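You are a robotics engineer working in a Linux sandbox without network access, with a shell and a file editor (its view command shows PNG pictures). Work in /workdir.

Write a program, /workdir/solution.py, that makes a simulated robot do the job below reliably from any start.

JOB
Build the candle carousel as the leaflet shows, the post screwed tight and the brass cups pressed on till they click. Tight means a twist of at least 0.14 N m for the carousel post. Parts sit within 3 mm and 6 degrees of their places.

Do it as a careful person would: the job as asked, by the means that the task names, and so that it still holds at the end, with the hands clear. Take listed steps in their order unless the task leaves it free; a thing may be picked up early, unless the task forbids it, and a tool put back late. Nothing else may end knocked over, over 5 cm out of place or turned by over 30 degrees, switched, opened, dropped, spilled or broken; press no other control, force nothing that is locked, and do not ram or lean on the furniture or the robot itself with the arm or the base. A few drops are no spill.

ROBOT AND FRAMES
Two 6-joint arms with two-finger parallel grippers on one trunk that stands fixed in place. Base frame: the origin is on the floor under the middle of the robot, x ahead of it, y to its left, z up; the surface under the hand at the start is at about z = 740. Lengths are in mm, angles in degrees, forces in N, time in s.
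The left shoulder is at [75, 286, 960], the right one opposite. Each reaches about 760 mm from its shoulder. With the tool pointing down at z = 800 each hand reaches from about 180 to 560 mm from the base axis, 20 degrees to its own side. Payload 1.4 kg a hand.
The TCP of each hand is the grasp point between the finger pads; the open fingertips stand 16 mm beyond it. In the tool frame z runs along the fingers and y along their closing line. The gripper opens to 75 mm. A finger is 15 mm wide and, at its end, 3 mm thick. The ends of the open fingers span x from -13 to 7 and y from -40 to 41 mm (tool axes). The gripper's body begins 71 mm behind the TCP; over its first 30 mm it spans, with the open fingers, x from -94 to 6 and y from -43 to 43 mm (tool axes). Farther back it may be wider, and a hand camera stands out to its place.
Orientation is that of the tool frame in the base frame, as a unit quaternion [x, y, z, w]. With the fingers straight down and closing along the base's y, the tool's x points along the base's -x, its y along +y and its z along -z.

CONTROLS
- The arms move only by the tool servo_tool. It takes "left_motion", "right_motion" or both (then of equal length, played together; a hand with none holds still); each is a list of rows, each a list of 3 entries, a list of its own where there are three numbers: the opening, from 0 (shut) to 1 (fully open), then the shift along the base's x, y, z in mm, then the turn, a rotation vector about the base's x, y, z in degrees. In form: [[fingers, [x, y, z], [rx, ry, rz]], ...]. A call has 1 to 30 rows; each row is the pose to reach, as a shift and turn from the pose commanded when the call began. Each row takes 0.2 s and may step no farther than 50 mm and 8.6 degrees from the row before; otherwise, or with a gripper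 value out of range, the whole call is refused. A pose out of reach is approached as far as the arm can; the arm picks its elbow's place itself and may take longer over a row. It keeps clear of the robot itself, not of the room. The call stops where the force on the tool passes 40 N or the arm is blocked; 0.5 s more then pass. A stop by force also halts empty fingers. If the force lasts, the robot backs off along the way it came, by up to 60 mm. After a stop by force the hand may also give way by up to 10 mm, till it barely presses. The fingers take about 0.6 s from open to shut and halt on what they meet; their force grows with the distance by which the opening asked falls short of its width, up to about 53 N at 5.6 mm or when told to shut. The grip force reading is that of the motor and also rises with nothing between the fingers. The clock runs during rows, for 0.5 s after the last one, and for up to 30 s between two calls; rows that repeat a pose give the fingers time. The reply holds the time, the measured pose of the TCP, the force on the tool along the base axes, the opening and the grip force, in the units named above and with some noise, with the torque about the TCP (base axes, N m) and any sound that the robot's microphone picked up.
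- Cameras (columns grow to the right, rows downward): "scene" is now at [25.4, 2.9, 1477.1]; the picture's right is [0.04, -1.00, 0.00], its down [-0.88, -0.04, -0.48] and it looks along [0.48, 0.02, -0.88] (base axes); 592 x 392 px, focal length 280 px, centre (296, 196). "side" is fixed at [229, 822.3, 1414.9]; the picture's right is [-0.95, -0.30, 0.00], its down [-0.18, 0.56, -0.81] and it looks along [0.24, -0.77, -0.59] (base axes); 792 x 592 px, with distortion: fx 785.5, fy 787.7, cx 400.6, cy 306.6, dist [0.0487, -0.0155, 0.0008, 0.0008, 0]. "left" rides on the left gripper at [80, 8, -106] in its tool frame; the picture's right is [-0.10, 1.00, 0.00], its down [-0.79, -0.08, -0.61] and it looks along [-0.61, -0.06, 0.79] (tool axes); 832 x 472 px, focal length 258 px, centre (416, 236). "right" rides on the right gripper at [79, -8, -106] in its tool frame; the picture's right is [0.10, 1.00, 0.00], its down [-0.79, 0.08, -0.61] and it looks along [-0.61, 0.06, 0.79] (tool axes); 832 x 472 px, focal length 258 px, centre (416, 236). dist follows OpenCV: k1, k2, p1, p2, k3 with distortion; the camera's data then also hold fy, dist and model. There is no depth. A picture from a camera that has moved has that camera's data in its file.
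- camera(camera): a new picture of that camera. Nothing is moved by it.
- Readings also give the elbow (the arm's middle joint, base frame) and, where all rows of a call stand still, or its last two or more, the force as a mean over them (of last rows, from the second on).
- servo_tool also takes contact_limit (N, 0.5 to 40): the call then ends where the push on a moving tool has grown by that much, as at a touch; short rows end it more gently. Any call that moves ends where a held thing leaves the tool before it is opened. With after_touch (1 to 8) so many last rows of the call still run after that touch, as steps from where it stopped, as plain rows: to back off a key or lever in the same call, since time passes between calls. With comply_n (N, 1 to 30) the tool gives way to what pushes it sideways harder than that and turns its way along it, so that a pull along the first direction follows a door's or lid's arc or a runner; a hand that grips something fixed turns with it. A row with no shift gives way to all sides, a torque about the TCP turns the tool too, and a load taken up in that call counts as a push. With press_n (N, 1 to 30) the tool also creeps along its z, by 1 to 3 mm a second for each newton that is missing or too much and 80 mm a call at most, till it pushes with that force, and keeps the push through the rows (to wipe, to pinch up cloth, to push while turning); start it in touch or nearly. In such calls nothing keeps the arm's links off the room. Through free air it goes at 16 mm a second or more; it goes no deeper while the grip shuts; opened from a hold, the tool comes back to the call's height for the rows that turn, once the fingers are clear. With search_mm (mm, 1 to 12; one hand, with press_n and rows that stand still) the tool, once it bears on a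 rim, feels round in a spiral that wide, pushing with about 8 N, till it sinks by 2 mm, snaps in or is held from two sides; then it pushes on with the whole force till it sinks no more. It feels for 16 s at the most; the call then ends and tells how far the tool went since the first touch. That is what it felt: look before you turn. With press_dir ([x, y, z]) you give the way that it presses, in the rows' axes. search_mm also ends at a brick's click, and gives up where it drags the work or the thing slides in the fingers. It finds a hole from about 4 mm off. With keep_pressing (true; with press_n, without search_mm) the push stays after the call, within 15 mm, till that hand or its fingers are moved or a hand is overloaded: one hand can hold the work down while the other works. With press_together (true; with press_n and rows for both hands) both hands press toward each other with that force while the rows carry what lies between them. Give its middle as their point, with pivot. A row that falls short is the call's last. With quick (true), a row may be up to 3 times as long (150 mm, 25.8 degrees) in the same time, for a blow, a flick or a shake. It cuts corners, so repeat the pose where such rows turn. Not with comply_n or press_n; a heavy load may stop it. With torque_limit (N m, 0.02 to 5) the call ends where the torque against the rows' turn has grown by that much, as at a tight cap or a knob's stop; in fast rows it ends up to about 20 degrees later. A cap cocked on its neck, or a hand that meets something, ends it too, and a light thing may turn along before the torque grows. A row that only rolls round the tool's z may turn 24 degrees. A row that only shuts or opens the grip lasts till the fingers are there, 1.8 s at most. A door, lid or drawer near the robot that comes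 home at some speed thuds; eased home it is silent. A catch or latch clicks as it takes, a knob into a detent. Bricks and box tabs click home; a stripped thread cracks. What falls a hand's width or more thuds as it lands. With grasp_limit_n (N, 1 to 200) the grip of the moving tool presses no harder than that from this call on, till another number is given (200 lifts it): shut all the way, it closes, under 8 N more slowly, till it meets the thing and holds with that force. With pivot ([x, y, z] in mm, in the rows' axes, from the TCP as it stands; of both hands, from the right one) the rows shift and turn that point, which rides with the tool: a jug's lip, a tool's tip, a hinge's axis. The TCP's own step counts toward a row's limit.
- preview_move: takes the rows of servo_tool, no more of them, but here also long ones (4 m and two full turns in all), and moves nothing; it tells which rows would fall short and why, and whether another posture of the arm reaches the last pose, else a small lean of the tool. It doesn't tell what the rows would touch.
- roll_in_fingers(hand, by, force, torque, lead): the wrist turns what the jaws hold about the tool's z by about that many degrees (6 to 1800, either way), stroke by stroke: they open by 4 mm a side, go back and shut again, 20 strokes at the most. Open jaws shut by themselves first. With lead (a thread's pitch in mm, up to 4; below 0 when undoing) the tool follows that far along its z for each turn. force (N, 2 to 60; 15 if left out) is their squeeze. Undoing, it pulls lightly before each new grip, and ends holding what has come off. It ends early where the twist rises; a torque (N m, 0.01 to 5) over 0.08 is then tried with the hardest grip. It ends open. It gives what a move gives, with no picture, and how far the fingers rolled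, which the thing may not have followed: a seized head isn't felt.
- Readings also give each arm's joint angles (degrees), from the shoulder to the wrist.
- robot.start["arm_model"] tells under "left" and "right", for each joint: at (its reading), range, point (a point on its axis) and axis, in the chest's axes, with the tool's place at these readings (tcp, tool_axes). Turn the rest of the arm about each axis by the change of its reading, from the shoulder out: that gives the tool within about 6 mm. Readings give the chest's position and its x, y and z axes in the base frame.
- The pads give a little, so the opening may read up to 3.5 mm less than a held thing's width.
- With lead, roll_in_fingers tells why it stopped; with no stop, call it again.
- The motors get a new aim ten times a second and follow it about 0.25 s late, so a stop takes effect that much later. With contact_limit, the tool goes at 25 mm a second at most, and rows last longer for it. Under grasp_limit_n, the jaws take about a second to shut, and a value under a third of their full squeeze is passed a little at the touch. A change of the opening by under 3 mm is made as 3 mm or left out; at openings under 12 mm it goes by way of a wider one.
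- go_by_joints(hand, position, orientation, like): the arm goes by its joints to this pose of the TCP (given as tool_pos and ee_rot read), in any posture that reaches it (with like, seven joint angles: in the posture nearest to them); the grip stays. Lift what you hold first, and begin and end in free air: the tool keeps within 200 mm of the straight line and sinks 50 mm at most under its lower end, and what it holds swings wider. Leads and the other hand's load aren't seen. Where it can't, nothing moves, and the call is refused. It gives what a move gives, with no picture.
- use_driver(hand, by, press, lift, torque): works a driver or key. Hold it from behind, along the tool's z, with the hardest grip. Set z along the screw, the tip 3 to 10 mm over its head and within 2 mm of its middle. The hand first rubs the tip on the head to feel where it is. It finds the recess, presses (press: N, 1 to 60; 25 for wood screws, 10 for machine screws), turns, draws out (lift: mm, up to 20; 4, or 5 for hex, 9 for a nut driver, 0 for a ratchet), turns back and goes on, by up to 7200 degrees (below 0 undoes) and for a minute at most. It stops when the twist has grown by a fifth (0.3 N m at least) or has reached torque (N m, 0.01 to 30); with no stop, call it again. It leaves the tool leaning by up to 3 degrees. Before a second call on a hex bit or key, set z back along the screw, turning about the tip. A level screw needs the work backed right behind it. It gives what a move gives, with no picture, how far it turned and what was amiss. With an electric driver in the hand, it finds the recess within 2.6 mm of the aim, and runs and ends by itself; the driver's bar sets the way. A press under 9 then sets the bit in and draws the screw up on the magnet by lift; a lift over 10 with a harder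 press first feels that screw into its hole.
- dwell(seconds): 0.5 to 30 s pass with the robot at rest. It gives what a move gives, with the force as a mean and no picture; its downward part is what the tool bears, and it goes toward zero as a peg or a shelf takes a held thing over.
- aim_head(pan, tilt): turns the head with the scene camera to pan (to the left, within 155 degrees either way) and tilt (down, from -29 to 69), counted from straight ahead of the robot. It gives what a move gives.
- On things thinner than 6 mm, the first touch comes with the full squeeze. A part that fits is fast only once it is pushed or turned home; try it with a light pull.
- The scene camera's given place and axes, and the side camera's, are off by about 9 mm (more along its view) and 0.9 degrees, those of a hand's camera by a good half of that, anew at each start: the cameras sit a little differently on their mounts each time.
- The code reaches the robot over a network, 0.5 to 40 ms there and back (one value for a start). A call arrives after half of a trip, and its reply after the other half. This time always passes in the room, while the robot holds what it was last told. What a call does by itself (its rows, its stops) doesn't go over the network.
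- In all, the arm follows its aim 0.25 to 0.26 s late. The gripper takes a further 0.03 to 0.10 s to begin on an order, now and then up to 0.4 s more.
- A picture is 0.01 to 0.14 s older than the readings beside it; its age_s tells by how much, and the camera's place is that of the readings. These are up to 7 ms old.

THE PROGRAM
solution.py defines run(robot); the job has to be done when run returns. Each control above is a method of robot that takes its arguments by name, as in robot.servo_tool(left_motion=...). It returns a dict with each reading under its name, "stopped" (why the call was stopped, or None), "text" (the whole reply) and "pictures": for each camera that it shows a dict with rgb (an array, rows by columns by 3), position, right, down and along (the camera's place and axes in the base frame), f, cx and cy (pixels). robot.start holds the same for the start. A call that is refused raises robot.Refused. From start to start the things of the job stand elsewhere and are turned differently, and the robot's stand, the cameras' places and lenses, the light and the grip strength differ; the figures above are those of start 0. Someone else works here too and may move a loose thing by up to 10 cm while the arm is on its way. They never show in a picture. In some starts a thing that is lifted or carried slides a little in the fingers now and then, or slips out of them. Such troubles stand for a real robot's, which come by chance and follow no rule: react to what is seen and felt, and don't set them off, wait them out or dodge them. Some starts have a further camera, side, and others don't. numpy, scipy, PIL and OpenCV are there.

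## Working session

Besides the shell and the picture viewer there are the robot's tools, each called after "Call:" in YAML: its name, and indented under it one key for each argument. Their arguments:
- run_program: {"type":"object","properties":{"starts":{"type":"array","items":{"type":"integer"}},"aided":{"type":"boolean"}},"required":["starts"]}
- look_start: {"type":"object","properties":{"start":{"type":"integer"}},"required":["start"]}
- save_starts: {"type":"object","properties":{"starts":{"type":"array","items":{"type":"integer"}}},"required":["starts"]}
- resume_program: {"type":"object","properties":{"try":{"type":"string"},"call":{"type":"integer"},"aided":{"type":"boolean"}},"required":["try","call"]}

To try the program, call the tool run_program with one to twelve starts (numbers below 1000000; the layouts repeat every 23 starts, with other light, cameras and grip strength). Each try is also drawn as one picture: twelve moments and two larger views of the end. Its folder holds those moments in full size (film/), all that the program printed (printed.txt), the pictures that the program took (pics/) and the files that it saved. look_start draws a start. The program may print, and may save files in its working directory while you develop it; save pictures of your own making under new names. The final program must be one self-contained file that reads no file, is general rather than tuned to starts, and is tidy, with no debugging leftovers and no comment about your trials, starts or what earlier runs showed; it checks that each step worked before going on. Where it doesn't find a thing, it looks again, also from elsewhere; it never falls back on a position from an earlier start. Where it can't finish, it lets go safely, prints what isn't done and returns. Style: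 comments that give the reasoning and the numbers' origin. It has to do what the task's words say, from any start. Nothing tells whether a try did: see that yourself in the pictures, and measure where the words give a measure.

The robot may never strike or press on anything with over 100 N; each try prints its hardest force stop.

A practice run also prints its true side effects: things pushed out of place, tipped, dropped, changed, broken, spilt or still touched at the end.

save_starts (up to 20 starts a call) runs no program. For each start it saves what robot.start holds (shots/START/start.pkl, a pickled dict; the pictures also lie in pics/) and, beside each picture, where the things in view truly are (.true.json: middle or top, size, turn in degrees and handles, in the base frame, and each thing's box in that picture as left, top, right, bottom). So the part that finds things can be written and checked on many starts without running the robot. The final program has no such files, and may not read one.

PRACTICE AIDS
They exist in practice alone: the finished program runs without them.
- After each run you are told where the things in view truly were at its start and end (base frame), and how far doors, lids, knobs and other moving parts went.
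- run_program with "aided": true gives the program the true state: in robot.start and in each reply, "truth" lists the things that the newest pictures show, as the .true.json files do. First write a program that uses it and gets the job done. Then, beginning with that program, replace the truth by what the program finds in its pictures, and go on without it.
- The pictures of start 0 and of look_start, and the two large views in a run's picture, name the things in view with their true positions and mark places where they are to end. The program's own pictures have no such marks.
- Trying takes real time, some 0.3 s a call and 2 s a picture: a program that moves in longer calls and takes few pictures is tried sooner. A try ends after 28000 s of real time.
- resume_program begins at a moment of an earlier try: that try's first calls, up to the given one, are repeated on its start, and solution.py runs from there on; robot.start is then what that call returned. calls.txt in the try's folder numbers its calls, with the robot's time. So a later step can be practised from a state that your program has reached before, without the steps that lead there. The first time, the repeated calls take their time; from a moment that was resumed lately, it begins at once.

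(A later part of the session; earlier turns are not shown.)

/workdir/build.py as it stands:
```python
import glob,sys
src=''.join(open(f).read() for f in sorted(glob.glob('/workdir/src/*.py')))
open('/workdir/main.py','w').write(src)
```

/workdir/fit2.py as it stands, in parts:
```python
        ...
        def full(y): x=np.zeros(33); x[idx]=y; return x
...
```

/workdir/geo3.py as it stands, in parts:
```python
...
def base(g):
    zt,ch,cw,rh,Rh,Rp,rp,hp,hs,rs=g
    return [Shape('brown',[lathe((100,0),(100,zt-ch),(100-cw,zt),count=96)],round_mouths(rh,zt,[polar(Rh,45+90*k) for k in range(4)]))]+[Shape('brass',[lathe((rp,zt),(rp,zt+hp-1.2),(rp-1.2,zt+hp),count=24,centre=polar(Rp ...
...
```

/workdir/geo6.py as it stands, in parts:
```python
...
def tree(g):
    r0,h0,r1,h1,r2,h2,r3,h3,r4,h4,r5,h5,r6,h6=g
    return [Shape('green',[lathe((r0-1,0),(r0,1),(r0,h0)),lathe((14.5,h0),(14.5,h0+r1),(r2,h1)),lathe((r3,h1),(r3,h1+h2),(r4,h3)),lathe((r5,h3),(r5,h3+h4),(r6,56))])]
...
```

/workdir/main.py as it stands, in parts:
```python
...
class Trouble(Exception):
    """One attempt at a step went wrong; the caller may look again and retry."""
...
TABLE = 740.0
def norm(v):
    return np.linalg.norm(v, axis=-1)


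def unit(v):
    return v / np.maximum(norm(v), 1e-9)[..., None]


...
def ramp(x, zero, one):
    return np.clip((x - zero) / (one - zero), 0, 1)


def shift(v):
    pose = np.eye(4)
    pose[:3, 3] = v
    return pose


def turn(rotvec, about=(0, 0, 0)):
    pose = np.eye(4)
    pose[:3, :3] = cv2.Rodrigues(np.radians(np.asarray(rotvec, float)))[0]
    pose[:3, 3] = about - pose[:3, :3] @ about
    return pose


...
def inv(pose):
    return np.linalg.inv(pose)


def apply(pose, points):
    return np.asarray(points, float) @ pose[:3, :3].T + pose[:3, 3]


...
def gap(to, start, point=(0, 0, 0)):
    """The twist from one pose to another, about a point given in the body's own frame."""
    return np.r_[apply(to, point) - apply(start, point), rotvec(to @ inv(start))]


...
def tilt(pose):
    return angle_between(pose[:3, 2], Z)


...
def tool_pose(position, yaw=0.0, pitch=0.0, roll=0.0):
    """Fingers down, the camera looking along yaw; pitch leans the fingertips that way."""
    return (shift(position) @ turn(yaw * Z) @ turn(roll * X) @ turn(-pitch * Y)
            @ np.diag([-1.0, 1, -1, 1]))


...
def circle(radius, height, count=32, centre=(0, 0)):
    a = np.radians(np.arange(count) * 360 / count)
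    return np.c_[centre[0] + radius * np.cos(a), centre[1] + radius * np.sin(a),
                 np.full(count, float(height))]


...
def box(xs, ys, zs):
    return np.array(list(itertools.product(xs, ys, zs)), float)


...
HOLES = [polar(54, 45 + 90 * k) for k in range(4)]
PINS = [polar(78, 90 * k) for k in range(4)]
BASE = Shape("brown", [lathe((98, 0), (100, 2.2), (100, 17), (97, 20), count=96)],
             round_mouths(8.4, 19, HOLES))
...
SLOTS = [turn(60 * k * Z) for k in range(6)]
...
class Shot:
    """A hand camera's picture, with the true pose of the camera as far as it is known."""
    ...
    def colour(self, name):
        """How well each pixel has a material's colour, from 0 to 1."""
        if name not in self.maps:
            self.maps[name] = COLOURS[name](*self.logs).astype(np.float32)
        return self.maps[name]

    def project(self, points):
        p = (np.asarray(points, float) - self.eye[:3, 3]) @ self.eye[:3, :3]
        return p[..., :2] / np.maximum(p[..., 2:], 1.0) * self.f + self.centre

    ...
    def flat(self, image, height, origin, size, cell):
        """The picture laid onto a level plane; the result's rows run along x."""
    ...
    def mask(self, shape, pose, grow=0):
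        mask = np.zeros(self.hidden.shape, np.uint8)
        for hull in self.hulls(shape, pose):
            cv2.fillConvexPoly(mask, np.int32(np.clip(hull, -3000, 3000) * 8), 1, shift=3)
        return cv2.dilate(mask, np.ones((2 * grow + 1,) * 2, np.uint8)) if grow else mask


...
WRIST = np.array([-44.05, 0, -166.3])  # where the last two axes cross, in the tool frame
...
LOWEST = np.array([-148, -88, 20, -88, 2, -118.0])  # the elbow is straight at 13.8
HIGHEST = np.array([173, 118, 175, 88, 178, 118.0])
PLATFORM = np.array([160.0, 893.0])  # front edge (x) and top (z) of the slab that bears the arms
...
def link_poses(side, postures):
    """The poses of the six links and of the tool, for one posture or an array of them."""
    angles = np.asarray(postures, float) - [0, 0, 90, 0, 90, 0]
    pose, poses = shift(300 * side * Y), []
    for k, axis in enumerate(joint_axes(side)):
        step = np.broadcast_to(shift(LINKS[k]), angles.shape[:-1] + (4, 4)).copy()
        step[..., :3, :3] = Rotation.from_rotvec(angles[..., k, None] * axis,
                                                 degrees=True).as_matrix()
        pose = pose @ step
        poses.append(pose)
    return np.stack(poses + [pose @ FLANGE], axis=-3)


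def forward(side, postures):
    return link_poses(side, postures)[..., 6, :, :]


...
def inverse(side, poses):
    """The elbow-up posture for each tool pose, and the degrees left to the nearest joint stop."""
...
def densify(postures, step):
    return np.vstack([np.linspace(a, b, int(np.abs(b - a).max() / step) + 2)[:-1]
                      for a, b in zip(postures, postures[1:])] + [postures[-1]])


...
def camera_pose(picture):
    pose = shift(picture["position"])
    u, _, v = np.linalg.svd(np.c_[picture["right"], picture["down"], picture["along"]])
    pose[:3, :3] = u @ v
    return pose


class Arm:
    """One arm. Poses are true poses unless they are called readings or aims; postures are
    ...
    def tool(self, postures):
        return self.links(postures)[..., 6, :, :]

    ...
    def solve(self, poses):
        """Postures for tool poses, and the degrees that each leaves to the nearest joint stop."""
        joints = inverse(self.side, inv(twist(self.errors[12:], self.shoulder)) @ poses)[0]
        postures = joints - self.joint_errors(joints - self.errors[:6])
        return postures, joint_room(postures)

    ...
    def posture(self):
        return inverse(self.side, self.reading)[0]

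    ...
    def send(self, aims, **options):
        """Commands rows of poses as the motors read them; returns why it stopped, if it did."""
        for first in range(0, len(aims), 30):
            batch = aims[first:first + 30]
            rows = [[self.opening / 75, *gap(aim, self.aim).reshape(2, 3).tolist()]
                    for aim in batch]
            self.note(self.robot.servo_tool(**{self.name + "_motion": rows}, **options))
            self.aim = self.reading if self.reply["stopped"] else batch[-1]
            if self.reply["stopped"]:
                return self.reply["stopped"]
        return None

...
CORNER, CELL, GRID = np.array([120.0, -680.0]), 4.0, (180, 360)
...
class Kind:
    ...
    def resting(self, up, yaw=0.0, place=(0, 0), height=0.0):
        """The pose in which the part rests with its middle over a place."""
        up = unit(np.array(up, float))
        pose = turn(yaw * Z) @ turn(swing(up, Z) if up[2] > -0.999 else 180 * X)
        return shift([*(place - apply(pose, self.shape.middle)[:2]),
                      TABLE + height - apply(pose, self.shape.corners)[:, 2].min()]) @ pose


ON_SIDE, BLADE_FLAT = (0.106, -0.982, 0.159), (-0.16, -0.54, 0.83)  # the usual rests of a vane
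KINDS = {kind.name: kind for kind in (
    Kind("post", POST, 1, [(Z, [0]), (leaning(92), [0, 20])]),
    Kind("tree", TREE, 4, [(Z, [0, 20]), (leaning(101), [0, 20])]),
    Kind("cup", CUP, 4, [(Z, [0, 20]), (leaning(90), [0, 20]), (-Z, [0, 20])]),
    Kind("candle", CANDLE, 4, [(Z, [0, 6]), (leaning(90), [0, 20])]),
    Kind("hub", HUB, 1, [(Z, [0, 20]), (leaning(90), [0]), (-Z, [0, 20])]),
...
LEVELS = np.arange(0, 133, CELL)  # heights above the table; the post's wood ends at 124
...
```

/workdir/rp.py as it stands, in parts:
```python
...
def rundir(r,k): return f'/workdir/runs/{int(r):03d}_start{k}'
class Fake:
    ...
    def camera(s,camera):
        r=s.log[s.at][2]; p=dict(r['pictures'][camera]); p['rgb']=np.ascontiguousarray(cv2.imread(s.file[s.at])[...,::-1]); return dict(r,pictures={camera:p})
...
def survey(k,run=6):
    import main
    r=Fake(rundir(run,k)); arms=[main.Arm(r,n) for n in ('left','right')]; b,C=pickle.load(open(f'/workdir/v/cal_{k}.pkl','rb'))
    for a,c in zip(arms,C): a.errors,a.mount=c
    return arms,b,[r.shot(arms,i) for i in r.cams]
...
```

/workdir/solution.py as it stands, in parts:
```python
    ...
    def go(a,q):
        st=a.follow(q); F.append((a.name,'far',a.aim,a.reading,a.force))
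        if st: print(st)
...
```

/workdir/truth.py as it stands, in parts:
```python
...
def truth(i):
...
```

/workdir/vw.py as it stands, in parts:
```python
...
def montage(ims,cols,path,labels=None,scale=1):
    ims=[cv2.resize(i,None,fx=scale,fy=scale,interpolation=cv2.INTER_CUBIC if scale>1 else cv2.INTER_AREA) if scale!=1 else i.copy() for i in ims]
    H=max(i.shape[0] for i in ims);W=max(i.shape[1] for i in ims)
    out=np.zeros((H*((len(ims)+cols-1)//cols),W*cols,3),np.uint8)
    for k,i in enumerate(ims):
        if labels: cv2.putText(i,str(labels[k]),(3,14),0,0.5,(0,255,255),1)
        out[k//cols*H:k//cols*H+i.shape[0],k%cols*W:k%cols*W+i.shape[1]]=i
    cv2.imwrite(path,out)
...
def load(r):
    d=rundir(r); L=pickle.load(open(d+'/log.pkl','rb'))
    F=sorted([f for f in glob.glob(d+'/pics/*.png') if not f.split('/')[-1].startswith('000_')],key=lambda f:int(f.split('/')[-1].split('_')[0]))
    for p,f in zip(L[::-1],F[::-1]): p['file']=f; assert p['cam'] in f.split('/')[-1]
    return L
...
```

View /workdir/v/a.png

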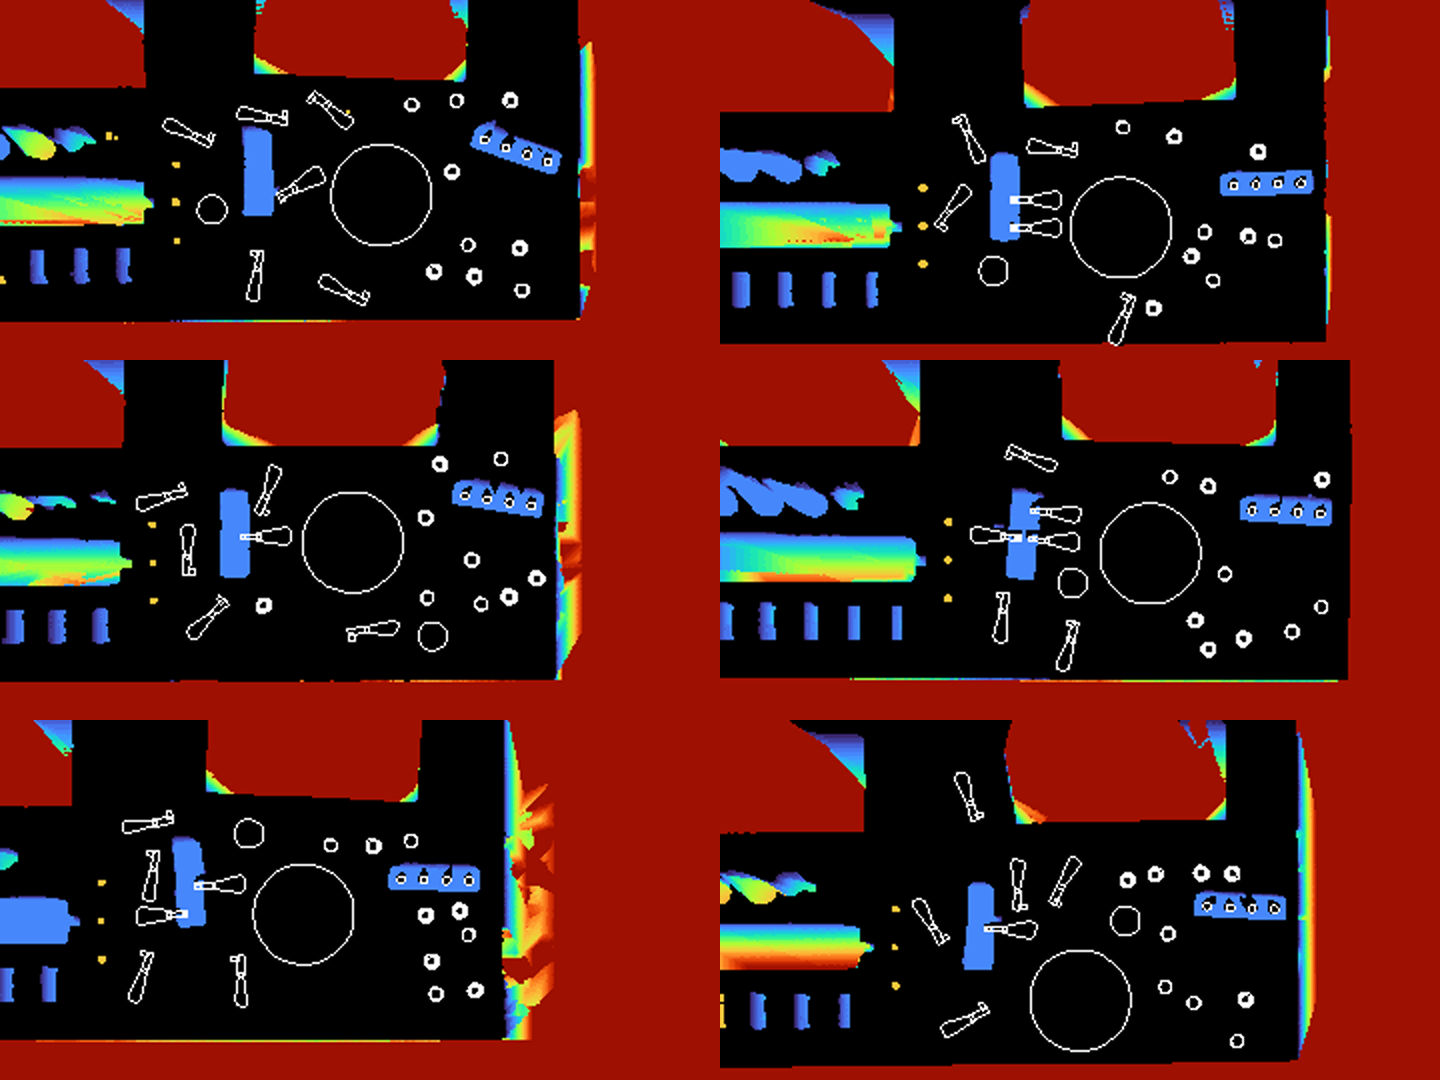

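```bash
cd /workdir; cat > src/g_world.py <<'E'


# ---------------------------------------------------------------------------------------------
# What stands on the table, and how much room it leaves
# ---------------------------------------------------------------------------------------------

def map_clutter(shots, known):
    """Points on everything that is neither table nor part, and the cells of bare table.

    A cube is empty if pictures show bare table behind it, and nothing floats. Pixels that show
    known parts say nothing either way.
    """
    sums = np.zeros((len(LEVELS), *GRID, 3), np.float32)
    for shot in shots:
        seen = (1 - shot.hidden) * (sum(shot.mask(shape, pose, 4) for shape, pose in known) == 0)
        wood = np.maximum(shot.colour("brown"), shot.colour("beech"))
        layers = np.dstack([seen, shot.colour("table") * seen, wood * seen]).astype(np.float32)
        for k, level in enumerate(LEVELS):
            sums[k] += shot.flat(layers, TABLE + level, CORNER, GRID, CELL)
    seen, table, wood = np.moveaxis(sums, -1, 0)
    solid = table < 0.3 + 0.1 * seen
    top = np.zeros(GRID, np.uint8)
    bare = ndimage.binary_opening(~solid[0], np.ones((5, 5)))
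    cv2.fillConvexPoly(top, cv2.convexHull(np.argwhere(bare)[:, ::-1].astype(np.int32)), 1)
    top = ndimage.binary_erosion(top, iterations=3, border_value=1)
    solid[0] = ndimage.binary_opening(solid[0] & top & (seen[0] > 0.9), np.ones((2, 2)))
    for shape, pose in known:
        cells = np.argwhere(solid[0])
        near = shape.distance(apply(inv(pose), np.c_[CORNER + CELL * cells,
                                                     np.full(len(cells), TABLE + 3)])) < 3
        solid[0][tuple(cells[near].T)] = False
    heights = np.cumprod(solid, axis=0).sum(0) * CELL
    blobs, count = ndimage.label(solid[0])
    for blob in (blobs == k + 1 for k in range(count)):
        if blob.sum() < 40:
            heights[blob] = 92  # a small foot may bear a wire that is too thin to carve
        elif blob.sum() < 1000 and wood[0][blob].sum() > 0.5 * seen[0][blob].sum():
            heights[blob] = np.minimum(heights[blob], 22)  # the racks are 20 mm high
        elif blob.sum() > 1000:
            # A leaflet hides the table behind it. It leans back by 25 to 30 degrees.
            slope = 2.2 * CELL * np.cumsum(blob, axis=0)
            heights[blob] = np.where(heights > LEVELS[-1], np.minimum(slope, 230),
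                                     np.minimum(heights, slope + 20))[blob]
    columns = heights[..., None] > np.arange(0, 240, CELL)
    shell = np.argwhere(columns & ~ndimage.binary_erosion(columns, border_value=1))
    return shell * CELL + [*CORNER, TABLE + CELL / 2], top & ~solid[0]


def ball_grid(xs, ys, zs, radius):
    return np.c_[box(xs, ys, zs), np.full(len(xs) * len(ys) * len(zs), float(radius))]


def finger_balls(width):
    """Balls (x, y, z, radius) that fill the fingers, in the tool frame."""
    rows = [(14.4, 5, -2.6, 3, 1.6), (10, 4, -7, 3, 2.2), (4, 3.5, -12, 3, 2.8),
            (-3, 3, -16, 3, 3.4), (-12, 2.5, -21, 4, 4.4), (-24, 0, -24, 3, 7), (-40, -3, -33, 3, 10)]
    return np.vstack([ball_grid(np.linspace(near, far, count), [s * (width / 2 + r)], [z], r)
                      for z, near, far, count, r in rows for s in (-1, 1)])


def hand_balls(width):
    """The same for the rest of the hand: sliders, body, motor, wrist and camera."""
    slider = width / 2 + 17
    return np.vstack([
        ball_grid([-58, -40, -22, -3], [-slider, -slider / 3, slider / 3, slider], [-64], 11),
        ball_grid(np.linspace(-81, -7, 5), np.linspace(-36, 36, 5), [-86], 16),
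        [[-44, 0, -118, 34], [*WRIST, 48], [88, 0, -114, 24], [55, 0, -135, 20], [20, 0, -135, 20]]])


def arm_balls(links):
    """Balls for the forearm and the wrist's cable rod, from the poses of the links."""
    along = np.linspace(0, 1, 6)[:, None]
    elbow, wrist = links[..., 2, None, :3, 3], links[..., 3, None, :3, 3]
    rod = np.array([[0, 0, -z, 1] for z in (60, 85, 110, 135)]) @ links[..., 4, :3, :].swapaxes(-1, -2)
    return (np.concatenate([elbow + along * (wrist - elbow), rod], axis=-2),
            np.array([48.0] * 6 + [14] * 4))


class Part:
    """A thing on the table. `home` is its pose on the base once it is built in."""

    def __init__(self, kind, pose):
        self.kind, self.shape, self.pose, self.home = kind, kind.shape, pose, None


class Room:
    """Tells how far an arm keeps from everything, as things stand now."""

    AMPLE = 25.0  # more clearance than this isn't worth telling apart

    def __init__(self, clutter, base, parts):
        self.base = base[:3, 3]
        self.tree = cKDTree(np.vstack([clutter, [[0, 0, 0]]]
                                      + [apply(part.pose, part.shape.skin) for part in parts]))

    def above_ground(self, points):
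        """Distance from the table and the base, which fingertips have to come close to."""
        height = points[..., 2] - TABLE
        outside = norm(points[..., :2] - self.base[:2]) - 100
        return np.minimum(height, np.hypot(np.maximum(outside, 0), np.maximum(height - 20, 0)))

    def from_things(self, points, radii):
        edge = np.maximum(np.abs(points[..., [0, 1, 2]] - [0, 0, PLATFORM[1] - 30])
                          - [PLATFORM[0], 430, 30], 0)
        distance = self.tree.query(points, distance_upper_bound=radii.max() + self.AMPLE)[0]
        return np.minimum(distance, norm(edge)) - radii

    def around(self, points, radii, ground_bonus=0.0):
        room = np.minimum(self.from_things(points, radii),
                          self.above_ground(points) - radii + ground_bonus)
        return np.minimum(room.min(-1), self.AMPLE)

    def clearance(self, arm, postures, width, load=None, ground_bonus=0.0):
        """For each posture. `load` is points on a held part, in the tool frame."""
        links = arm.links(postures)

        def carried(balls):
            points = np.c_[balls[:, :3], np.ones(len(balls))]
            return points @ links[..., 6, :3, :].swapaxes(-1, -2), balls[:, 3]

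        rooms = [self.around(*carried(finger_balls(width)), ground_bonus),
                 self.around(*carried(hand_balls(width))) - 3, self.around(*arm_balls(links)) - 3]
        if load is not None:
            rooms.append(self.around(*carried(np.c_[load, np.full(len(load), 2.0)])))
        return np.min(rooms, axis=0)
E
python build.py; cat > t.py <<'E'
from main import *
import rp,vw,pickle,json
r=rp.Fake(rp.rundir(6,0)); arms=[Arm(r,n) for n in ('left','right')]
ims=[]
for cam in ('side','scene'):
    p=r.start['pictures'][cam]; im=cv2.imread(f'start0/pics/000_{cam}.png'); s=Shot(p,camera_pose(p))
    for a in arms:
        L=a.links(a.posture); B=np.vstack([finger_balls(75),hand_balls(75)]); P=apply(L[6],B[:,:3]); q,rr=arm_balls(L)
        for c,rad in zip(np.vstack([P,q]),np.r_[B[:,3],rr]):
            cv2.circle(im,tuple(np.int32(s.project(c))),int(rad*s.f/((c-s.eye[:3,3])@s.eye[:3,2])),(0,255,0))
    ims.append(im[:300,400:] if cam=='side' else im[60:360,100:492])
vw.montage(ims,2,'v/a.png',scale=1.5)
E
python t.py
```

```text
(no output)
```

View /workdir/v/a.png

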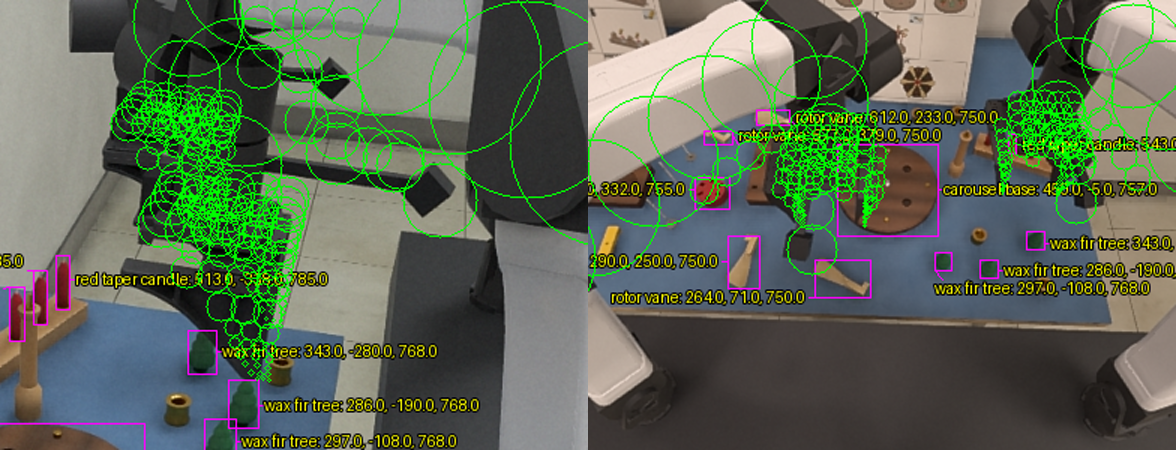

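```bash
cd /workdir; python - <<'E'
s=open('src/g_world.py').read()
a=s.index('def arm_balls'); b=s.index('class Part')
s=s[:a]+s[b:]
s=s.replace('''        rooms = [self.around(*carried(finger_balls(width)), ground_bonus),
                 self.around(*carried(hand_balls(width))) - 3, self.around(*arm_balls(links)) - 3]
''','''        elbow, wrist = links[..., 2, None, :3, 3], links[..., 3, None, :3, 3]
        forearm = elbow + np.linspace(0.2, 1, 5)[:, None] * (wrist - elbow)
        rooms = [self.around(*carried(finger_balls(width)), ground_bonus),
                 self.around(*carried(hand_balls(width))) - 3,
                 self.around(forearm, np.full(5, 48.0)) - 3]
''').replace("points[..., [0, 1, 2]]","points")
open('src/g_world.py','w').write(s)
s=open('src/d_arm.py').read()
s=s.replace('''            self.aim = self.reading if self.reply["stopped"] else batch[-1]
''','''            crept = "press_n" in options or "comply_n" in options
            self.aim = self.reading if self.reply["stopped"] or crept else batch[-1]
''')
open('src/d_arm.py','w').write(s)
E
cat > src/h_plan.py <<'E'


# ---------------------------------------------------------------------------------------------
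# Planning: which hand takes which part how, and where it is set down on the way if need be
# ---------------------------------------------------------------------------------------------

PAD = np.array([0.5, 0, 11.5])  # the middle of the pads' ends, 4.5 mm short of the tips
SPINS = np.array([turn(a * Z) for a in range(0, 360, 12)])


class Grasp:
    """`pose` is the tool in the part's frame, `width` what lies between the pads."""

    def __init__(self, at, orientation, pitch, width, gap_, cost):
        self.pose = shift(at) @ orientation @ tool_pose(np.zeros(3), 0, pitch) @ shift(-PAD)
        self.width, self.opening, self.cost = width, width + 2 * gap_, cost


def round_grasps(height, width, steepest=45):
    """Across the axis. Pitches beyond `steepest` only serve to turn a fallen part over."""
    pitches = [-45, -30, -15, 0, 10, 20, 30, 38, 45, 55, 75, 90, 105, 125, 135, 150, 170, 195, 225]
    return [Grasp(height * Z, np.eye(4), pitch, width, 7,
                  min(abs(pitch - 15) / 40, 1) + (abs(pitch) > steepest)) for pitch in pitches]


def vane_grasps():
    """The bar by its sides from above, as it has to be put in, or by its top and bottom.

    With the camera on the tenon's side, the tenon and its slot are in view.
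    """
    grasps = []
    for yaw, pitch in itertools.product((0, 180), (-20, 0, 15, 28, 38)):
        cost = abs(pitch - 10) / 50
        grasps.append(Grasp([11 if yaw == 0 else 16, 0, 8.5], turn(yaw * Z), pitch, 10, 5,
                            cost + yaw / 150))
        for side in (-1, 1):
            grasps.append(Grasp([21 if yaw else 19, 2 * side, 6],
                                turn(-90 * side * X) @ turn(yaw * Z), pitch, 12, 5, cost))
    return grasps


# Trees are held by their widest tier, the post by its neck.
GRASPS = {"post": round_grasps(90, 16.5), "tree": round_grasps(20, 28), "cup": round_grasps(10, 24),
          "candle": round_grasps(45, 14, 60), "hub": round_grasps(18, 56), "vane": vane_grasps()}


def way_out(tools):
    """The steepest way up on which open fingers stay beside what they have let go."""
    closing = tools[..., :3, 1]
    return unit(Z - closing * closing[..., 2:])


def lifted(tools, distance):
    tools = tools.copy()
    tools[..., :3, 3] += distance * way_out(tools)
    return tools


def stances(arm, kind, poses, room):
    """For each pose of a part and each grasp: the cost of the best stance, and its tool pose."""
    spins = SPINS if kind.round else SPINS[:1]
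    costs, best = [], []
    for grasp in GRASPS[kind.name]:
        tools = (np.array(poses)[:, None] @ spins @ grasp.pose).reshape(-1, 4, 4)
        cost = np.full(len(tools), np.inf)
        k = np.flatnonzero((tools[:, 2, 2] < -0.4) & (np.abs(tools[:, 2, 1]) < (
            0.12 if kind.round else 0.85)))
        if len(k):
            postures, slack = arm.solve(tools[k])
            above, slack_above = arm.solve(lifted(tools[k], 35))
            slack = np.minimum(slack, slack_above + 2)
            k, postures, above, slack = (v[slack > 3] for v in (k, postures, above, slack))
        if len(k):
            free = room.clearance(arm, np.array([postures, above]), grasp.opening,
                                  ground_bonus=8).min(0)
            cost[k] = np.where(free > 3, 4 * ramp(free, 16, 3) ** 2 + 1.5 * ramp(slack, 14, 3) ** 2
                               + np.abs(postures[:, 5]) / 400, np.inf)
            cost[k[room.lowest_finger(tools[k], grasp.opening) < 1]] = np.inf
        cost = cost.reshape(len(poses), -1)
        costs.append(cost.min(1) + grasp.cost / 2)
        best.append(tools.reshape(len(poses), -1, 4, 4)[np.arange(len(poses)), cost.argmin(1)])
    return np.stack(costs, axis=1), np.stack(best, axis=1)


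def resting_places(kind, part, room, bare):
    """Poses on free spots of the table in which the part can be set down, with their risks."""
    spots = box(range(220, 600, 20), range(-400, 401, 20), [TABLE + 20])
    cells = tuple(np.int32((spots[:, :2] - CORNER) / CELL).T)
    free = np.minimum.reduce([room.tree.query(spots)[0], norm(spots - room.base) - 100,
                              CELL * ndimage.distance_transform_edt(bare)[cells]])
    # Roomy spots that both arms reach are best; they are taken well apart.
    merit = np.minimum(free, 80) - norm(spots[:, :2] - [340, 0]) / 10
    places = [apply(part.pose, kind.shape.middle)[:2]]
    while len(places) < 14 and merit.max() > -99:
        places.append(spots[merit.argmax(), :2])
        merit[(norm(spots[:, :2] - places[-1]) < 55) | (free < 28)] = -np.inf
    if kind.round:
        rests = [(Z, 0, [0])]
        if tilt(part.pose) > 20:
            rests.append((kind.rests[1][0], 1, range(0, 360, 30)))
    else:
        rests = [(up, 0, range(0, 360, 24)) for up in (BLADE_FLAT, ON_SIDE)]
    poses = np.array([kind.resting(up, yaw, place) for up, _, yaws in rests for yaw in yaws
                      for place in places])
    risks = np.array([risk for _, risk, yaws in rests for _ in yaws for _ in places], float)
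    points = np.c_[kind.shape.core, np.ones(len(kind.shape.core))] @ poses[:, :3].swapaxes(1, 2)
    free = np.minimum(room.from_things(points, np.full(1, 3.0)),
                      norm(points[..., :2] - room.base[:2]) - 103).min(1)
    cells = np.clip(np.int32((points[..., :2] - CORNER) / CELL), 0, np.subtract(GRID, 1))
    good = (free > 8) & bare[cells[..., 0], cells[..., 1]].all(1)
    return list(poses[good]), (risks + ramp(free, 20, 8))[good]


class Leg:
    """One carry: an arm takes the part with `grasp` at tool pose `take` and lets go at `put`."""

    EFFORT = 2.0  # a further carry is worth this much in stance costs

    def __init__(self, arms, part, seats, room, places=(), risks=()):
        """The first carry of the cheapest chain from the part's pose to any of the seats."""
        poses = [part.pose, *seats, *places]
        costs, tools = (np.concatenate(both, axis=1) for both in zip(*(
            stances(arm, part.kind, poses, room) for arm in arms)))
        costs[0] += part.failures
        to_go = np.r_[np.inf, np.zeros(len(seats)), np.full(len(places), np.inf)]
        for _ in range(4):
            onward = costs + (costs + to_go[:, None]).min(0) + self.EFFORT
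            to_go[1 + len(seats):] = onward[1 + len(seats):].min(1) + risks
        self.choice = onward[0].argmin()
        goal = (costs[:, self.choice] + to_go).argmin()
        grasps = GRASPS[part.kind.name]
        self.cost, self.part = onward[0].min(), part
        self.arm, self.grasp = arms[self.choice // len(grasps)], grasps[self.choice % len(grasps)]
        self.take, self.put = tools[0, self.choice], tools[goal, self.choice]
        self.goal, self.seat = poses[goal], goal - 1 if goal <= len(seats) else None


def raised(arm, posture, height):
    """Postures that take the TCP up to a height: straight up as far as the arm reaches, then
    on by turning the shoulder."""
    pose = arm.tool(posture)
    steps = [shift(dz * Z) @ pose for dz in np.arange(0, max(height - pose[2, 3], 0) + 10, 10)]
    postures, slack = arm.solve(np.array(steps))
    postures = np.vstack([posture, postures[1:][np.minimum.accumulate(slack[1:]) > 1]])
    while arm.tool(postures[-1])[2, 3] < height - 5 and postures[-1, 1] > -40:
        postures = np.vstack([postures, np.clip(postures[-1] + [0, -2, 0, 2, 0, 0], -999, HIGHEST - 1)])
    return postures


def route(arm, goal, room, load=None):
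    """A way through the joints to a posture: up, across and down, no higher than it has to be.

    Far moves keep 95 mm over the table, above every loose part wherever it has been put.
    """
    start = arm.posture
    hang = 16 if load is None else max(16, arm.pose[2, 3] - apply(arm.pose, load)[:, 2].min())
    far = norm(gap(arm.tool(goal), arm.pose)[:3]) > 40 or np.abs(goal - start).max() > 15
    lowest = TABLE + 95 + hang if far else 0
    heights = [lowest, *range(int(max(lowest, 850)) + 25, 1100, 25)]
    detours = [np.zeros(6)] + [np.array([swerve, -20 * pull, 25 * pull, -5 * pull, 0, 0])
                               for pull in (1, 0, 2) for swerve in (0, -20, 20) if pull or swerve]
    ends = room.clearance(arm, np.array([start, goal]), arm.opening, load).min()
    best = (-np.inf, None)
    for detour, height in itertools.product(detours, heights):
        up, down = raised(arm, start, height), raised(arm, goal, height)[::-1]
        via = np.clip((up[-1] + down[0]) / 2 + detour, LOWEST + 1, HIGHEST - 1)
        across = densify(np.array([up[-1], via, down[0]]), 1.0)
        path = densify(np.vstack([up, across, down]), 1.0)
        if arm.tool(across)[:, 2, 3].min() < lowest - 15:
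            continue
        free = room.clearance(arm, path, arm.opening, load).min()
        if free > min(ends - 2.5, 15) and room.clearance(
                arm, across, arm.opening, load).min() > (15 if far else ends - 2.5):
            return path
        best = max(best, (free, path), key=lambda option: option[0])
    if best[0] < min(ends - 3, 5):
        raise Trouble(f"no clear way for the {arm.name} arm")
    return best[1]
E
python - <<'E'
s=open('/workdir/src/g_world.py').read()
s=s.replace('''    def from_things(''','''    def lowest_finger(self, tools, width):
        balls = finger_balls(width)
        points = np.c_[balls[:, :3], np.ones(len(balls))] @ tools[..., :3, :].swapaxes(-1, -2)
        return (self.above_ground(points) - balls[:, 3]).min(-1)

    def from_things(''')
s=s.replace('''        self.kind, self.shape, self.pose, self.home = kind, kind.shape, pose, None
''','''        self.kind, self.shape, self.pose, self.home = kind, kind.shape, pose, None
        self.failures = np.zeros(2 * len(GRASPS[kind.name]))  # by arm and grasp
''')
open('/workdir/src/g_world.py','w').write(s)
E
python build.py; cat > t.py <<'E'
from main import *
import rp,vw,pickle,time,sys,os
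for k in map(int,sys.argv[1:]):
    arms,base,shots=rp.survey(k)
    P=pickle.load(open(f'v/parts_{k}.pkl','rb'))
    parts=[Part(KINDS[n],f[0]) for n in P for f in P[n][:KINDS[n].count]]
    for p in parts:
        if p.kind.round and abs(p.pose[2,2])>.9: p.pose=p.kind.resting(Z,0,apply(p.pose,p.shape.middle)[:2],6*(p.kind.name=='candle'))
    clutter,bare=map_clutter(shots,[(BASE,base)]+[(p.shape,p.pose) for p in parts]); print('start',k,base[:2,3],len(clutter))
    homes=dict(post=[shift(20*Z)],tree=[shift([*h,10]) for h in HOLES],cup=[shift([*h,20]) for h in PINS],candle=[shift([*h,29]) for h in PINS],hub=[shift(146*Z)],vane=[shift(146*Z)@s@shift([19.5,0,31]) for s in SLOTS])
    for n,H in homes.items():
        H=list(H); t=time.time(); out=[]
        for it in range(20):
            if not H: break
            loose=[p for p in parts if p.kind.name==n and p.home is None]; seats=[base@h for h in H]
            rooms=[Room(clutter,base,[q for q in parts if q is not p]) for p in loose]
            legs=[Leg(arms,p,seats,r) for p,r in zip(loose,rooms)]; leg=min(legs,key=lambda l:l.cost)
            if leg.cost>5:
                for p,r in zip(loose,rooms):
                    leg=min(leg,Leg(arms,p,seats,r,*resting_places(p.kind,p,r,bare)),key=lambda l:l.cost)
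                    if leg.cost<9: break
            if leg.cost>99: out.append('FAIL %s'%[p.pose[:2,3].round() for p in loose]+str([s[:3,3].round() for s in seats])); break
            out.append('%s%d%s%.1f'%(leg.arm.name[0],leg.choice%len(GRASPS[n]),'>' if leg.seat is None else '=',leg.cost)); leg.part.pose=leg.goal
            if leg.seat is not None: leg.part.home=H.pop(leg.seat)
        print(' ',n,'%.0fs'%(time.time()-t),*out)
E
export OMP_NUM_THREADS=1; (python t.py 0 3 4 > o1.txt 2>&1 & python t.py 8 12 19 > o2.txt 2>&1; wait); cat o1.txt o2.txt
```

```text
start 0 [449.99  -3.37] 26804
Traceback (most recent call last):
  File "/workdir/t.py", line 17, in <module>
    legs=[Leg(arms,p,seats,r) for p,r in zip(loose,rooms)]; leg=min(legs,key=lambda l:l.cost)
          ~~~^^^^^^^^^^^^^^^^
  File "/workdir/main.py", line 1151, in __init__
    costs, tools = (np.concatenate(both, axis=1) for both in zip(*(
                                                             ~~~^^^
  File "/workdir/main.py", line 1152, in <genexpr>
    stances(arm, part.kind, poses, room) for arm in arms)))
    ~~~~~~~^^^^^^^^^^^^^^^^^^^^^^^^^^^^^
  File "/workdir/main.py", line 1103, in stances
    free = room.clearance(arm, np.array([postures, above]), grasp.opening,
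           ~~~~~~~~~~~~~~^^^^^^^^^^^^^^^^^^^^^^^^^^^^^^^^^^^^^^^^^^^^^^^^^
  File "/workdir/main.py", line 1016, in clearance
    links = arm.links(postures)
  File "/workdir/main.py", line 601, in links
    @ link_poses(self.side, postures + self.joint_errors(postures)))
                                       ~~~~~~~~~~~~~~~~~^^^^^^^^^^
  File "/workdir/main.py", line 597, in joint_errors
    return self.errors[:6] + self.errors[6:12] * gravity_torques(self.side, postures)
                                                 ~~~~~~~~~~~~~~~^^^^^^^^^^^^^^^^^^^^^
  File "/workdir/main.py", line 535, in gravity_torques
    links = link_poses(side, postures)
  File "/workdir/main.py", line 497, in link_poses
    step[..., :3, :3] = Rotation.from_rotvec(angles[..., k, None] * axis,
                        ~~~~~~~~~~~~~~~~~~~~^^^^^^^^^^^^^^^^^^^^^^^^^^^^^
  File "scipy/spatial/transform/_rotation.pyx", line 1280, in scipy.spatial.transform._rotation.Rotation.from_rotvec
ValueError: Expected `rot_vec` to have shape (3,) or (N, 3), got (2, 5, 3)
start 8 [ 452.3  -100.02] 30420
Traceback (most recent call last):
  File "/workdir/t.py", line 17, in <module>
    legs=[Leg(arms,p,seats,r) for p,r in zip(loose,rooms)]; leg=min(legs,key=lambda l:l.cost)
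          ~~~^^^^^^^^^^^^^^^^
  File "/workdir/main.py", line 1151, in __init__
    costs, tools = (np.concatenate(both, axis=1) for both in zip(*(
                                                             ~~~^^^
  File "/workdir/main.py", line 1152, in <genexpr>
    stances(arm, part.kind, poses, room) for arm in arms)))
    ~~~~~~~^^^^^^^^^^^^^^^^^^^^^^^^^^^^^
  File "/workdir/main.py", line 1103, in stances
    free = room.clearance(arm, np.array([postures, above]), grasp.opening,
           ~~~~~~~~~~~~~~^^^^^^^^^^^^^^^^^^^^^^^^^^^^^^^^^^^^^^^^^^^^^^^^^
  File "/workdir/main.py", line 1016, in clearance
    links = arm.links(postures)
  File "/workdir/main.py", line 601, in links
    @ link_poses(self.side, postures + self.joint_errors(postures)))
                                       ~~~~~~~~~~~~~~~~~^^^^^^^^^^
  File "/workdir/main.py", line 597, in joint_errors
    return self.errors[:6] + self.errors[6:12] * gravity_torques(self.side, postures)
                                                 ~~~~~~~~~~~~~~~^^^^^^^^^^^^^^^^^^^^^
  File "/workdir/main.py", line 535, in gravity_torques
    links = link_poses(side, postures)
  File "/workdir/main.py", line 497, in link_poses
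    step[..., :3, :3] = Rotation.from_rotvec(angles[..., k, None] * axis,
                        ~~~~~~~~~~~~~~~~~~~~^^^^^^^^^^^^^^^^^^^^^^^^^^^^^
  File "scipy/spatial/transform/_rotation.pyx", line 1280, in scipy.spatial.transform._rotation.Rotation.from_rotvec
ValueError: Expected `rot_vec` to have shape (3,) or (N, 3), got (2, 3, 3)
```

```bash
cd /workdir; python - <<'E'
s=open('src/d_arm.py').read()
a=s.index("        step[..., :3, :3] = Rotation.from_rotvec"); b=s.index("        pose = pose @ step")
s=s[:a]+'''        cross, angle = np.cross(np.eye(3), axis), np.radians(angles[..., k, None, None])
        step[..., :3, :3] += np.sin(angle) * cross + (1 - np.cos(angle)) * (cross @ cross)
'''+s[b:]
open('src/d_arm.py','w').write(s)
E
python build.py; export OMP_NUM_THREADS=1; python -c "
from main import *
p=tool_pose([400,100,800],20,10,5); print(np.abs(forward(1,inverse(1,p)[0])-p).max())"; (python t.py 0 3 4 > o1.txt 2>&1 & python t.py 8 12 19 > o2.txt 2>&1; wait); cat o1.txt o2.txt | cut -c1-260
```

```text
5.684341886080802e-14
start 0 [449.99  -3.37] 26804
  post 1s r4=2.1
  tree 6s r3=2.6 l3=2.7 r3=3.2 r6>5.6 l3=3.2
  cup 4s r4=2.7 r4=2.8 r6=3.4 r7=3.8
  candle 3s r5=2.1 r5=2.1 r5=2.1 r5=2.1
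  hub 0s l5=2.2
  vane 27s r4>11.2 l24=5.5 FAIL [array([560., 341.]), array([332., 245.]), array([445., 196.]), array([645., 133.]), array([605., 191.])][array([469.,  -3., 917.]), array([460.,  14., 917.]), array([440.,  13., 917.]), array([440., -20., 917.]), array([460., -
start 3 [384.03 -41.68] 33759
  post 0s r5=2.1
  tree 5s r3=2.6 r3=2.7 r3=2.8 r2=3.2
  cup 5s r4=2.6 r4=2.6 r4=2.8 r6=3.4
  candle 4s r5=2.1 r5=2.1 r4=2.1 r5=2.1
  hub 0s l5=2.2
  vane 58s l9=9.8 l9=10.0 l22>13.9 r7>10.7 l24=6.8 FAIL [array([390., 319.]), array([540.,  52.]), array([244., -57.])][array([394., -25., 917.]), array([374., -25., 917.]), array([374., -59., 917.])]
start 4 [475.38  54.43] 25108
  post 0s r6=2.4
  tree 6s l3=2.6 r7=3.1 r7=3.2 r7=3.3
  cup 5s l4=2.6 r4=2.7 l6=3.4 r7=4.4
  candle 5s r5=2.1 r5=2.1 r7=2.7 r8=2.8
  hub 0s l5=2.1
  vane 50s l9=9.4 l4>11.0 r24=5.3 FAIL [array([292.,  57.]), array([356., 316.]), array([579., 395.]), array([416., 382.])][array([485.,  72., 917.]), array([465.,  71., 917.]), array([466.,  37., 917.]), array([485.,  38., 917.])]
start 8 [ 452.3  -100.02] 30420
  post 1s r5=2.1
  tree 7s r3=2.6 r3=2.7 r3=2.9 r6>5.6 r2=3.2
  cup 6s r4=2.6 r4=2.7 r4=2.8 r6=3.5
  candle 4s r4=2.1 r5=2.1 r5=2.1 r4=2.1
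  hub 0s r5=2.1
  vane 65s l12=10.9 l18>12.2 r21=5.2 l18>12.8 r21=5.4 l19>14.2 r7>10.2 r9=6.0 FAIL [array([368., 194.]), array([656., 179.])][array([462., -83., 917.]), array([443., -83., 917.])]
start 12 [451.21 152.05] 19327
  post 0s r7=2.6
  tree 5s l3=2.7 l7=3.1 r7=3.1 l7=3.3
  cup 5s l4=2.6 r5=2.9 r6=3.3 l6=3.6
  candle 3s r5=2.1 r5=2.1 l6=2.4 l6=2.5
  hub 0s l5=2.1
  vane 58s l21=7.1 l21=8.8 l25>13.9 r7>9.6 l6=5.7 l22>15.9 r7>9.8 l6=5.9 FAIL [array([370., 466.]), array([644., 420.])][array([461., 169., 917.]), array([441., 135., 917.])]
start 19 [279.14  39.74] 33897
  post 1s r5=2.1
  tree 11s r3=2.6 r3=2.7 r3=2.7 r7=3.1
  cup 16s r4=2.6 r4=2.6 r3=2.9 FAIL [array([ 198., -275.])][array([201.,  38., 760.])]
  candle 9s r4=2.1 r4=2.1 r5=2.2 r9=3.4
  hub 0s r4=2.1
  vane 98s l7>9.0 r21=5.2 l21=9.2 r10>11.3 r0=5.4 l4>13.2 r7>9.5 l3=5.6 l10>13.3 r7>9.6 r6=5.7 FAIL [array([262., 231.])][array([269.,  56., 917.])]
```

```bash
cd /workdir; python - <<'E'
s=open('src/g_world.py').read()
a=s.index("class Room:")
s=s[:a]+'''class Room:
    """Tells how far an arm keeps from everything, as things stand now."""

    AMPLE = 25.0  # more clearance than this isn't worth telling apart

    def __init__(self, clutter, base, parts):
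        self.base = base[:3, 3]
        self.tree = cKDTree(np.vstack([clutter, [self.base]]
                                      + [apply(part.pose, part.shape.skin) for part in parts]))

    def from_things(self, points, reach):
        """Distances from everything but the table itself."""
        slab = np.abs(points - [0, 0, PLATFORM[1] - 30]) - [PLATFORM[0], 430, 30]
        base = np.stack([norm(points[..., :2] - self.base[:2]) - 100,
                         points[..., 2] - TABLE - 20], axis=-1)
        return np.minimum.reduce([self.tree.query(points, distance_upper_bound=reach)[0],
                                  norm(np.maximum(slab, 0)), norm(np.maximum(base, 0))])

    def around(self, poses, balls, rise=0.0):
        """For each pose, the clearance of balls that ride on it, after lifting them by `rise`."""
        points = np.c_[balls[:, :3], np.ones(len(balls))] @ poses[..., :3, :].swapaxes(-1, -2)
        points[..., 2] += rise
        room = np.minimum(self.from_things(points, balls[:, 3].max() + self.AMPLE),
                          points[..., 2] - TABLE) - balls[:, 3]
        return np.minimum(room.min(-1), self.AMPLE)

    def clearance(self, arm, postures, width, load=None, fingers_rise=0.0):
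        """For each posture. `load` is points on a held part, in the tool frame."""
        links = arm.links(postures)
        tools = links[..., 6, :, :]
        rooms = [self.around(tools, finger_balls(width), fingers_rise),
                 self.around(tools, hand_balls(width)),
                 self.around(links[..., 3, :, :], FOREARM)]
        if load is not None:
            rooms.append(self.around(tools, np.c_[load, np.full(len(load), 2.0)]))
        return np.min(rooms, axis=0)
'''
s=s.replace('''class Part:''','''FOREARM = np.r_[ball_grid([-180, -120, -60], [0], [-30], 50), ball_grid([0, 40], [0], [0], 50)]


class Part:''')
s=s.replace("[*CORNER, TABLE + CELL / 2]","[*CORNER, TABLE]").replace("heights = np.cumprod(solid, axis=0).sum(0) * CELL","heights = np.cumprod(solid, axis=0).sum(0) * CELL + CELL * solid[0]").replace("heights > LEVELS[-1]","heights > LEVELS[-1] + CELL").replace("heights[blob] = np.minimum(heights[blob], 22)  # the racks are 20 mm high","heights[blob] = np.minimum(heights[blob], 21)  # the racks are 20 mm high")
open('src/g_world.py','w').write(s)
s=open('src/h_plan.py').read()
a=s.index("            free = room.clearance(arm, np.array([postures"); b=s.index("        cost = cost.reshape")
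s=s[:a]+'''            # Fingertips have to come close to what is under them, but to nothing beside them.
            free = room.clearance(arm, np.array([postures, above]), grasp.opening,
                                  fingers_rise=11).min(0)
            fits = (free > 3) & (room.around(tools[k], finger_balls(grasp.opening)) > 0.8)
            cost[k] = np.where(fits, 4 * ramp(free, 16, 3) ** 2 + 1.5 * ramp(slack, 14, 3) ** 2
                               + np.abs(postures[:, 5]) / 400, np.inf)
'''+s[b:]
s=s.replace('''    free = np.minimum(room.from_things(points, np.full(1, 3.0)),
                      norm(points[..., :2] - room.base[:2]) - 103).min(1)
''','''    free = np.minimum(room.from_things(points, 30), norm(points[..., :2] - room.base[:2]) - 100)
    free = free.min(1) - 3
''').replace('''    free = np.minimum.reduce([room.tree.query(spots)[0], norm(spots - room.base) - 100,
                              CELL * ndimage.distance_transform_edt(bare)[cells]])
''','''    free = np.minimum(room.from_things(spots, 99), CELL * ndimage.distance_transform_edt(bare)[cells])
''')
open('src/h_plan.py','w').write(s)
E
python build.py; cat > t2.py <<'E'
from main import *
import rp,truth
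arms,_,_=rp.survey(0)
for a in arms: a.errors=Arm.TYPICAL
homes=dict(post=[shift(20*Z)],tree=[shift([*h,10]) for h in HOLES],cup=[shift([*h,20]) for h in PINS],candle=[shift([*h,29]) for h in PINS],hub=[shift(146*Z)])
for k in range(23):
    t=[t for t in truth.truth(k) if 'base' in t['name']][0]
    if k==0: print(t)
    yaw=t.get('turn',0); base=shift([*t['centre'][:2],TABLE])@turn(yaw*Z); parts=[]; o=''
    for n,H in homes.items():
        new=[Part(KINDS[n],base@h) for h in H]
        c=[[stances(a,KINDS[n],[p.pose],Room(np.zeros((0,3)),base,parts+[q for q in new if q is not p]))[0].min() for a in arms] for p in new]; parts+=new
        o+=' %s %.1f'%(n,np.min(c,axis=1).max())
    V=[base@shift(146*Z)@turn(a*Z)@shift([19.5,0,31]) for a in range(0,360,15)]
    c=[stances(a,KINDS['vane'],V,Room(np.zeros((0,3)),base,parts))[0].min(1) for a in arms]
    print(k,t['centre'][:2],yaw,o,*[''.join('.' if x>9 else str(int(x)) for x in cc) for cc in c])
E
export OMP_NUM_THREADS=1; python t2.py
```

```text
{'name': 'carousel base', 'centre': [450.0, -5.0, 757.0], 'size': [200.0, 200.0, 34.0], 'yaw': -90.0, 'tilt': 0, 'foot_top_z': [740.0, 774.0], 'box': [314, 179, 433, 277]}
0 [450.0, -5.0] 0  post 0.1 tree 0.5 cup 0.2 candle 0.1 hub 0.1 000..1000000001..0000000 00000000..0000000001..00
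1 [450.0, -5.0] 0  post 0.1 tree 0.5 cup 0.2 candle 0.1 hub 0.1 000..1000000001..0000000 00000000..0000000001..00
2 [454.0, -101.0] 0  post 0.1 tree 0.4 cup 0.1 candle 0.1 hub 0.1 ......0000001.......000. 00000000.000000000012000
3 [384.0, -41.0] 0  post 0.1 tree 0.3 cup 0.1 candle 0.1 hub 0.1 001.1000000000..00000000 000000000000000000000000
4 [477.0, 55.0] 0  post 0.1 tree 0.5 cup 0.2 candle 0.1 hub 0.1 0001..000000000..1000000 100000.....10000001.....
5 [463.0, 3.0] 0  post 0.1 tree 0.5 cup 0.2 candle 0.3 hub 0.1 000..1000000001..1000000 00000001..1000000001..00
6 [472.0, -97.0] 0  post 0.1 tree 0.4 cup 0.2 candle 0.1 hub 0.1 ......1000000........1.. 00000001.0000000000..000
7 [459.0, 27.0] 0  post 0.1 tree 0.5 cup 0.2 candle 0.1 hub 0.1 000..1000000000..0000000 0000000....000000002...0
8 [452.0, -99.0] 0  post 0.1 tree 0.4 cup 0.1 candle 0.1 hub 0.1 ......0000001......1000. 00000000.000000000012000
9 [435.0, -3.0] 0  post 0.1 tree 0.5 cup 0.2 candle 0.1 hub 0.1 000..0000000000..0000000 00000000..0000000000..00
10 [450.0, 95.0] 0  post 0.1 tree 0.4 cup 0.1 candle 0.1 hub 0.1 0000200000000000.0000000 .00000......1000000.....
11 [500.0, -55.0] 0  post 0.1 tree 0.5 cup 0.4 candle 0.3 hub 0.1 ......2000000.......100. 0000000...000000000...00
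12 [451.0, 151.0] 0  post 0.1 tree 0.4 cup 0.2 candle 0.1 hub 0.1 000001000000000000000000 .............00000......
13 [450.0, -105.0] 0  post 0.1 tree 0.4 cup 0.1 candle 0.1 hub 0.1 ......0000001.......000. 00000000.000000000001000
14 [443.0, 47.0] 0  post 0.1 tree 0.4 cup 0.1 candle 0.1 hub 0.1 0001.00000000001.0000000 0000000....100000001...0
15 [402.0, -39.0] 0  post 0.1 tree 0.3 cup 0.1 candle 0.1 hub 0.1 001..000000000..10000000 000000001100000000001000
16 [450.0, -105.0] 0  post 0.1 tree 0.4 cup 0.1 candle 0.1 hub 0.1 ......0000001.......000. 00000000.000000000001000
17 [500.0, 45.0] 0  post 0.1 tree 0.5 cup 0.4 candle 0.3 hub 0.1 000...000000000...000000 .0000......10000001.....
18 [450.0, -5.0] 0  post 0.1 tree 0.5 cup 0.2 candle 0.1 hub 0.1 000..1000000001..0000000 00000000..0000000001..00
19 [280.0, 38.0] 0  post 0.1 tree 0.3 cup inf candle 0.6 hub 0.1 000000000000000000000000 000000000000000000000000
20 [402.0, -45.0] 0  post 0.1 tree 0.4 cup 0.1 candle 0.1 hub 0.1 001..000000000..10000000 000000000100000000001000
21 [500.0, 45.0] 0  post 0.1 tree 0.5 cup 0.4 candle 0.3 hub 0.1 000...000000000...000000 .0000......10000001.....
22 [410.0, -27.0] 0  post 0.1 tree 0.3 cup 0.1 candle 0.1 hub 0.1 000..0000000001.10000000 000000001.0000000000.100
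```

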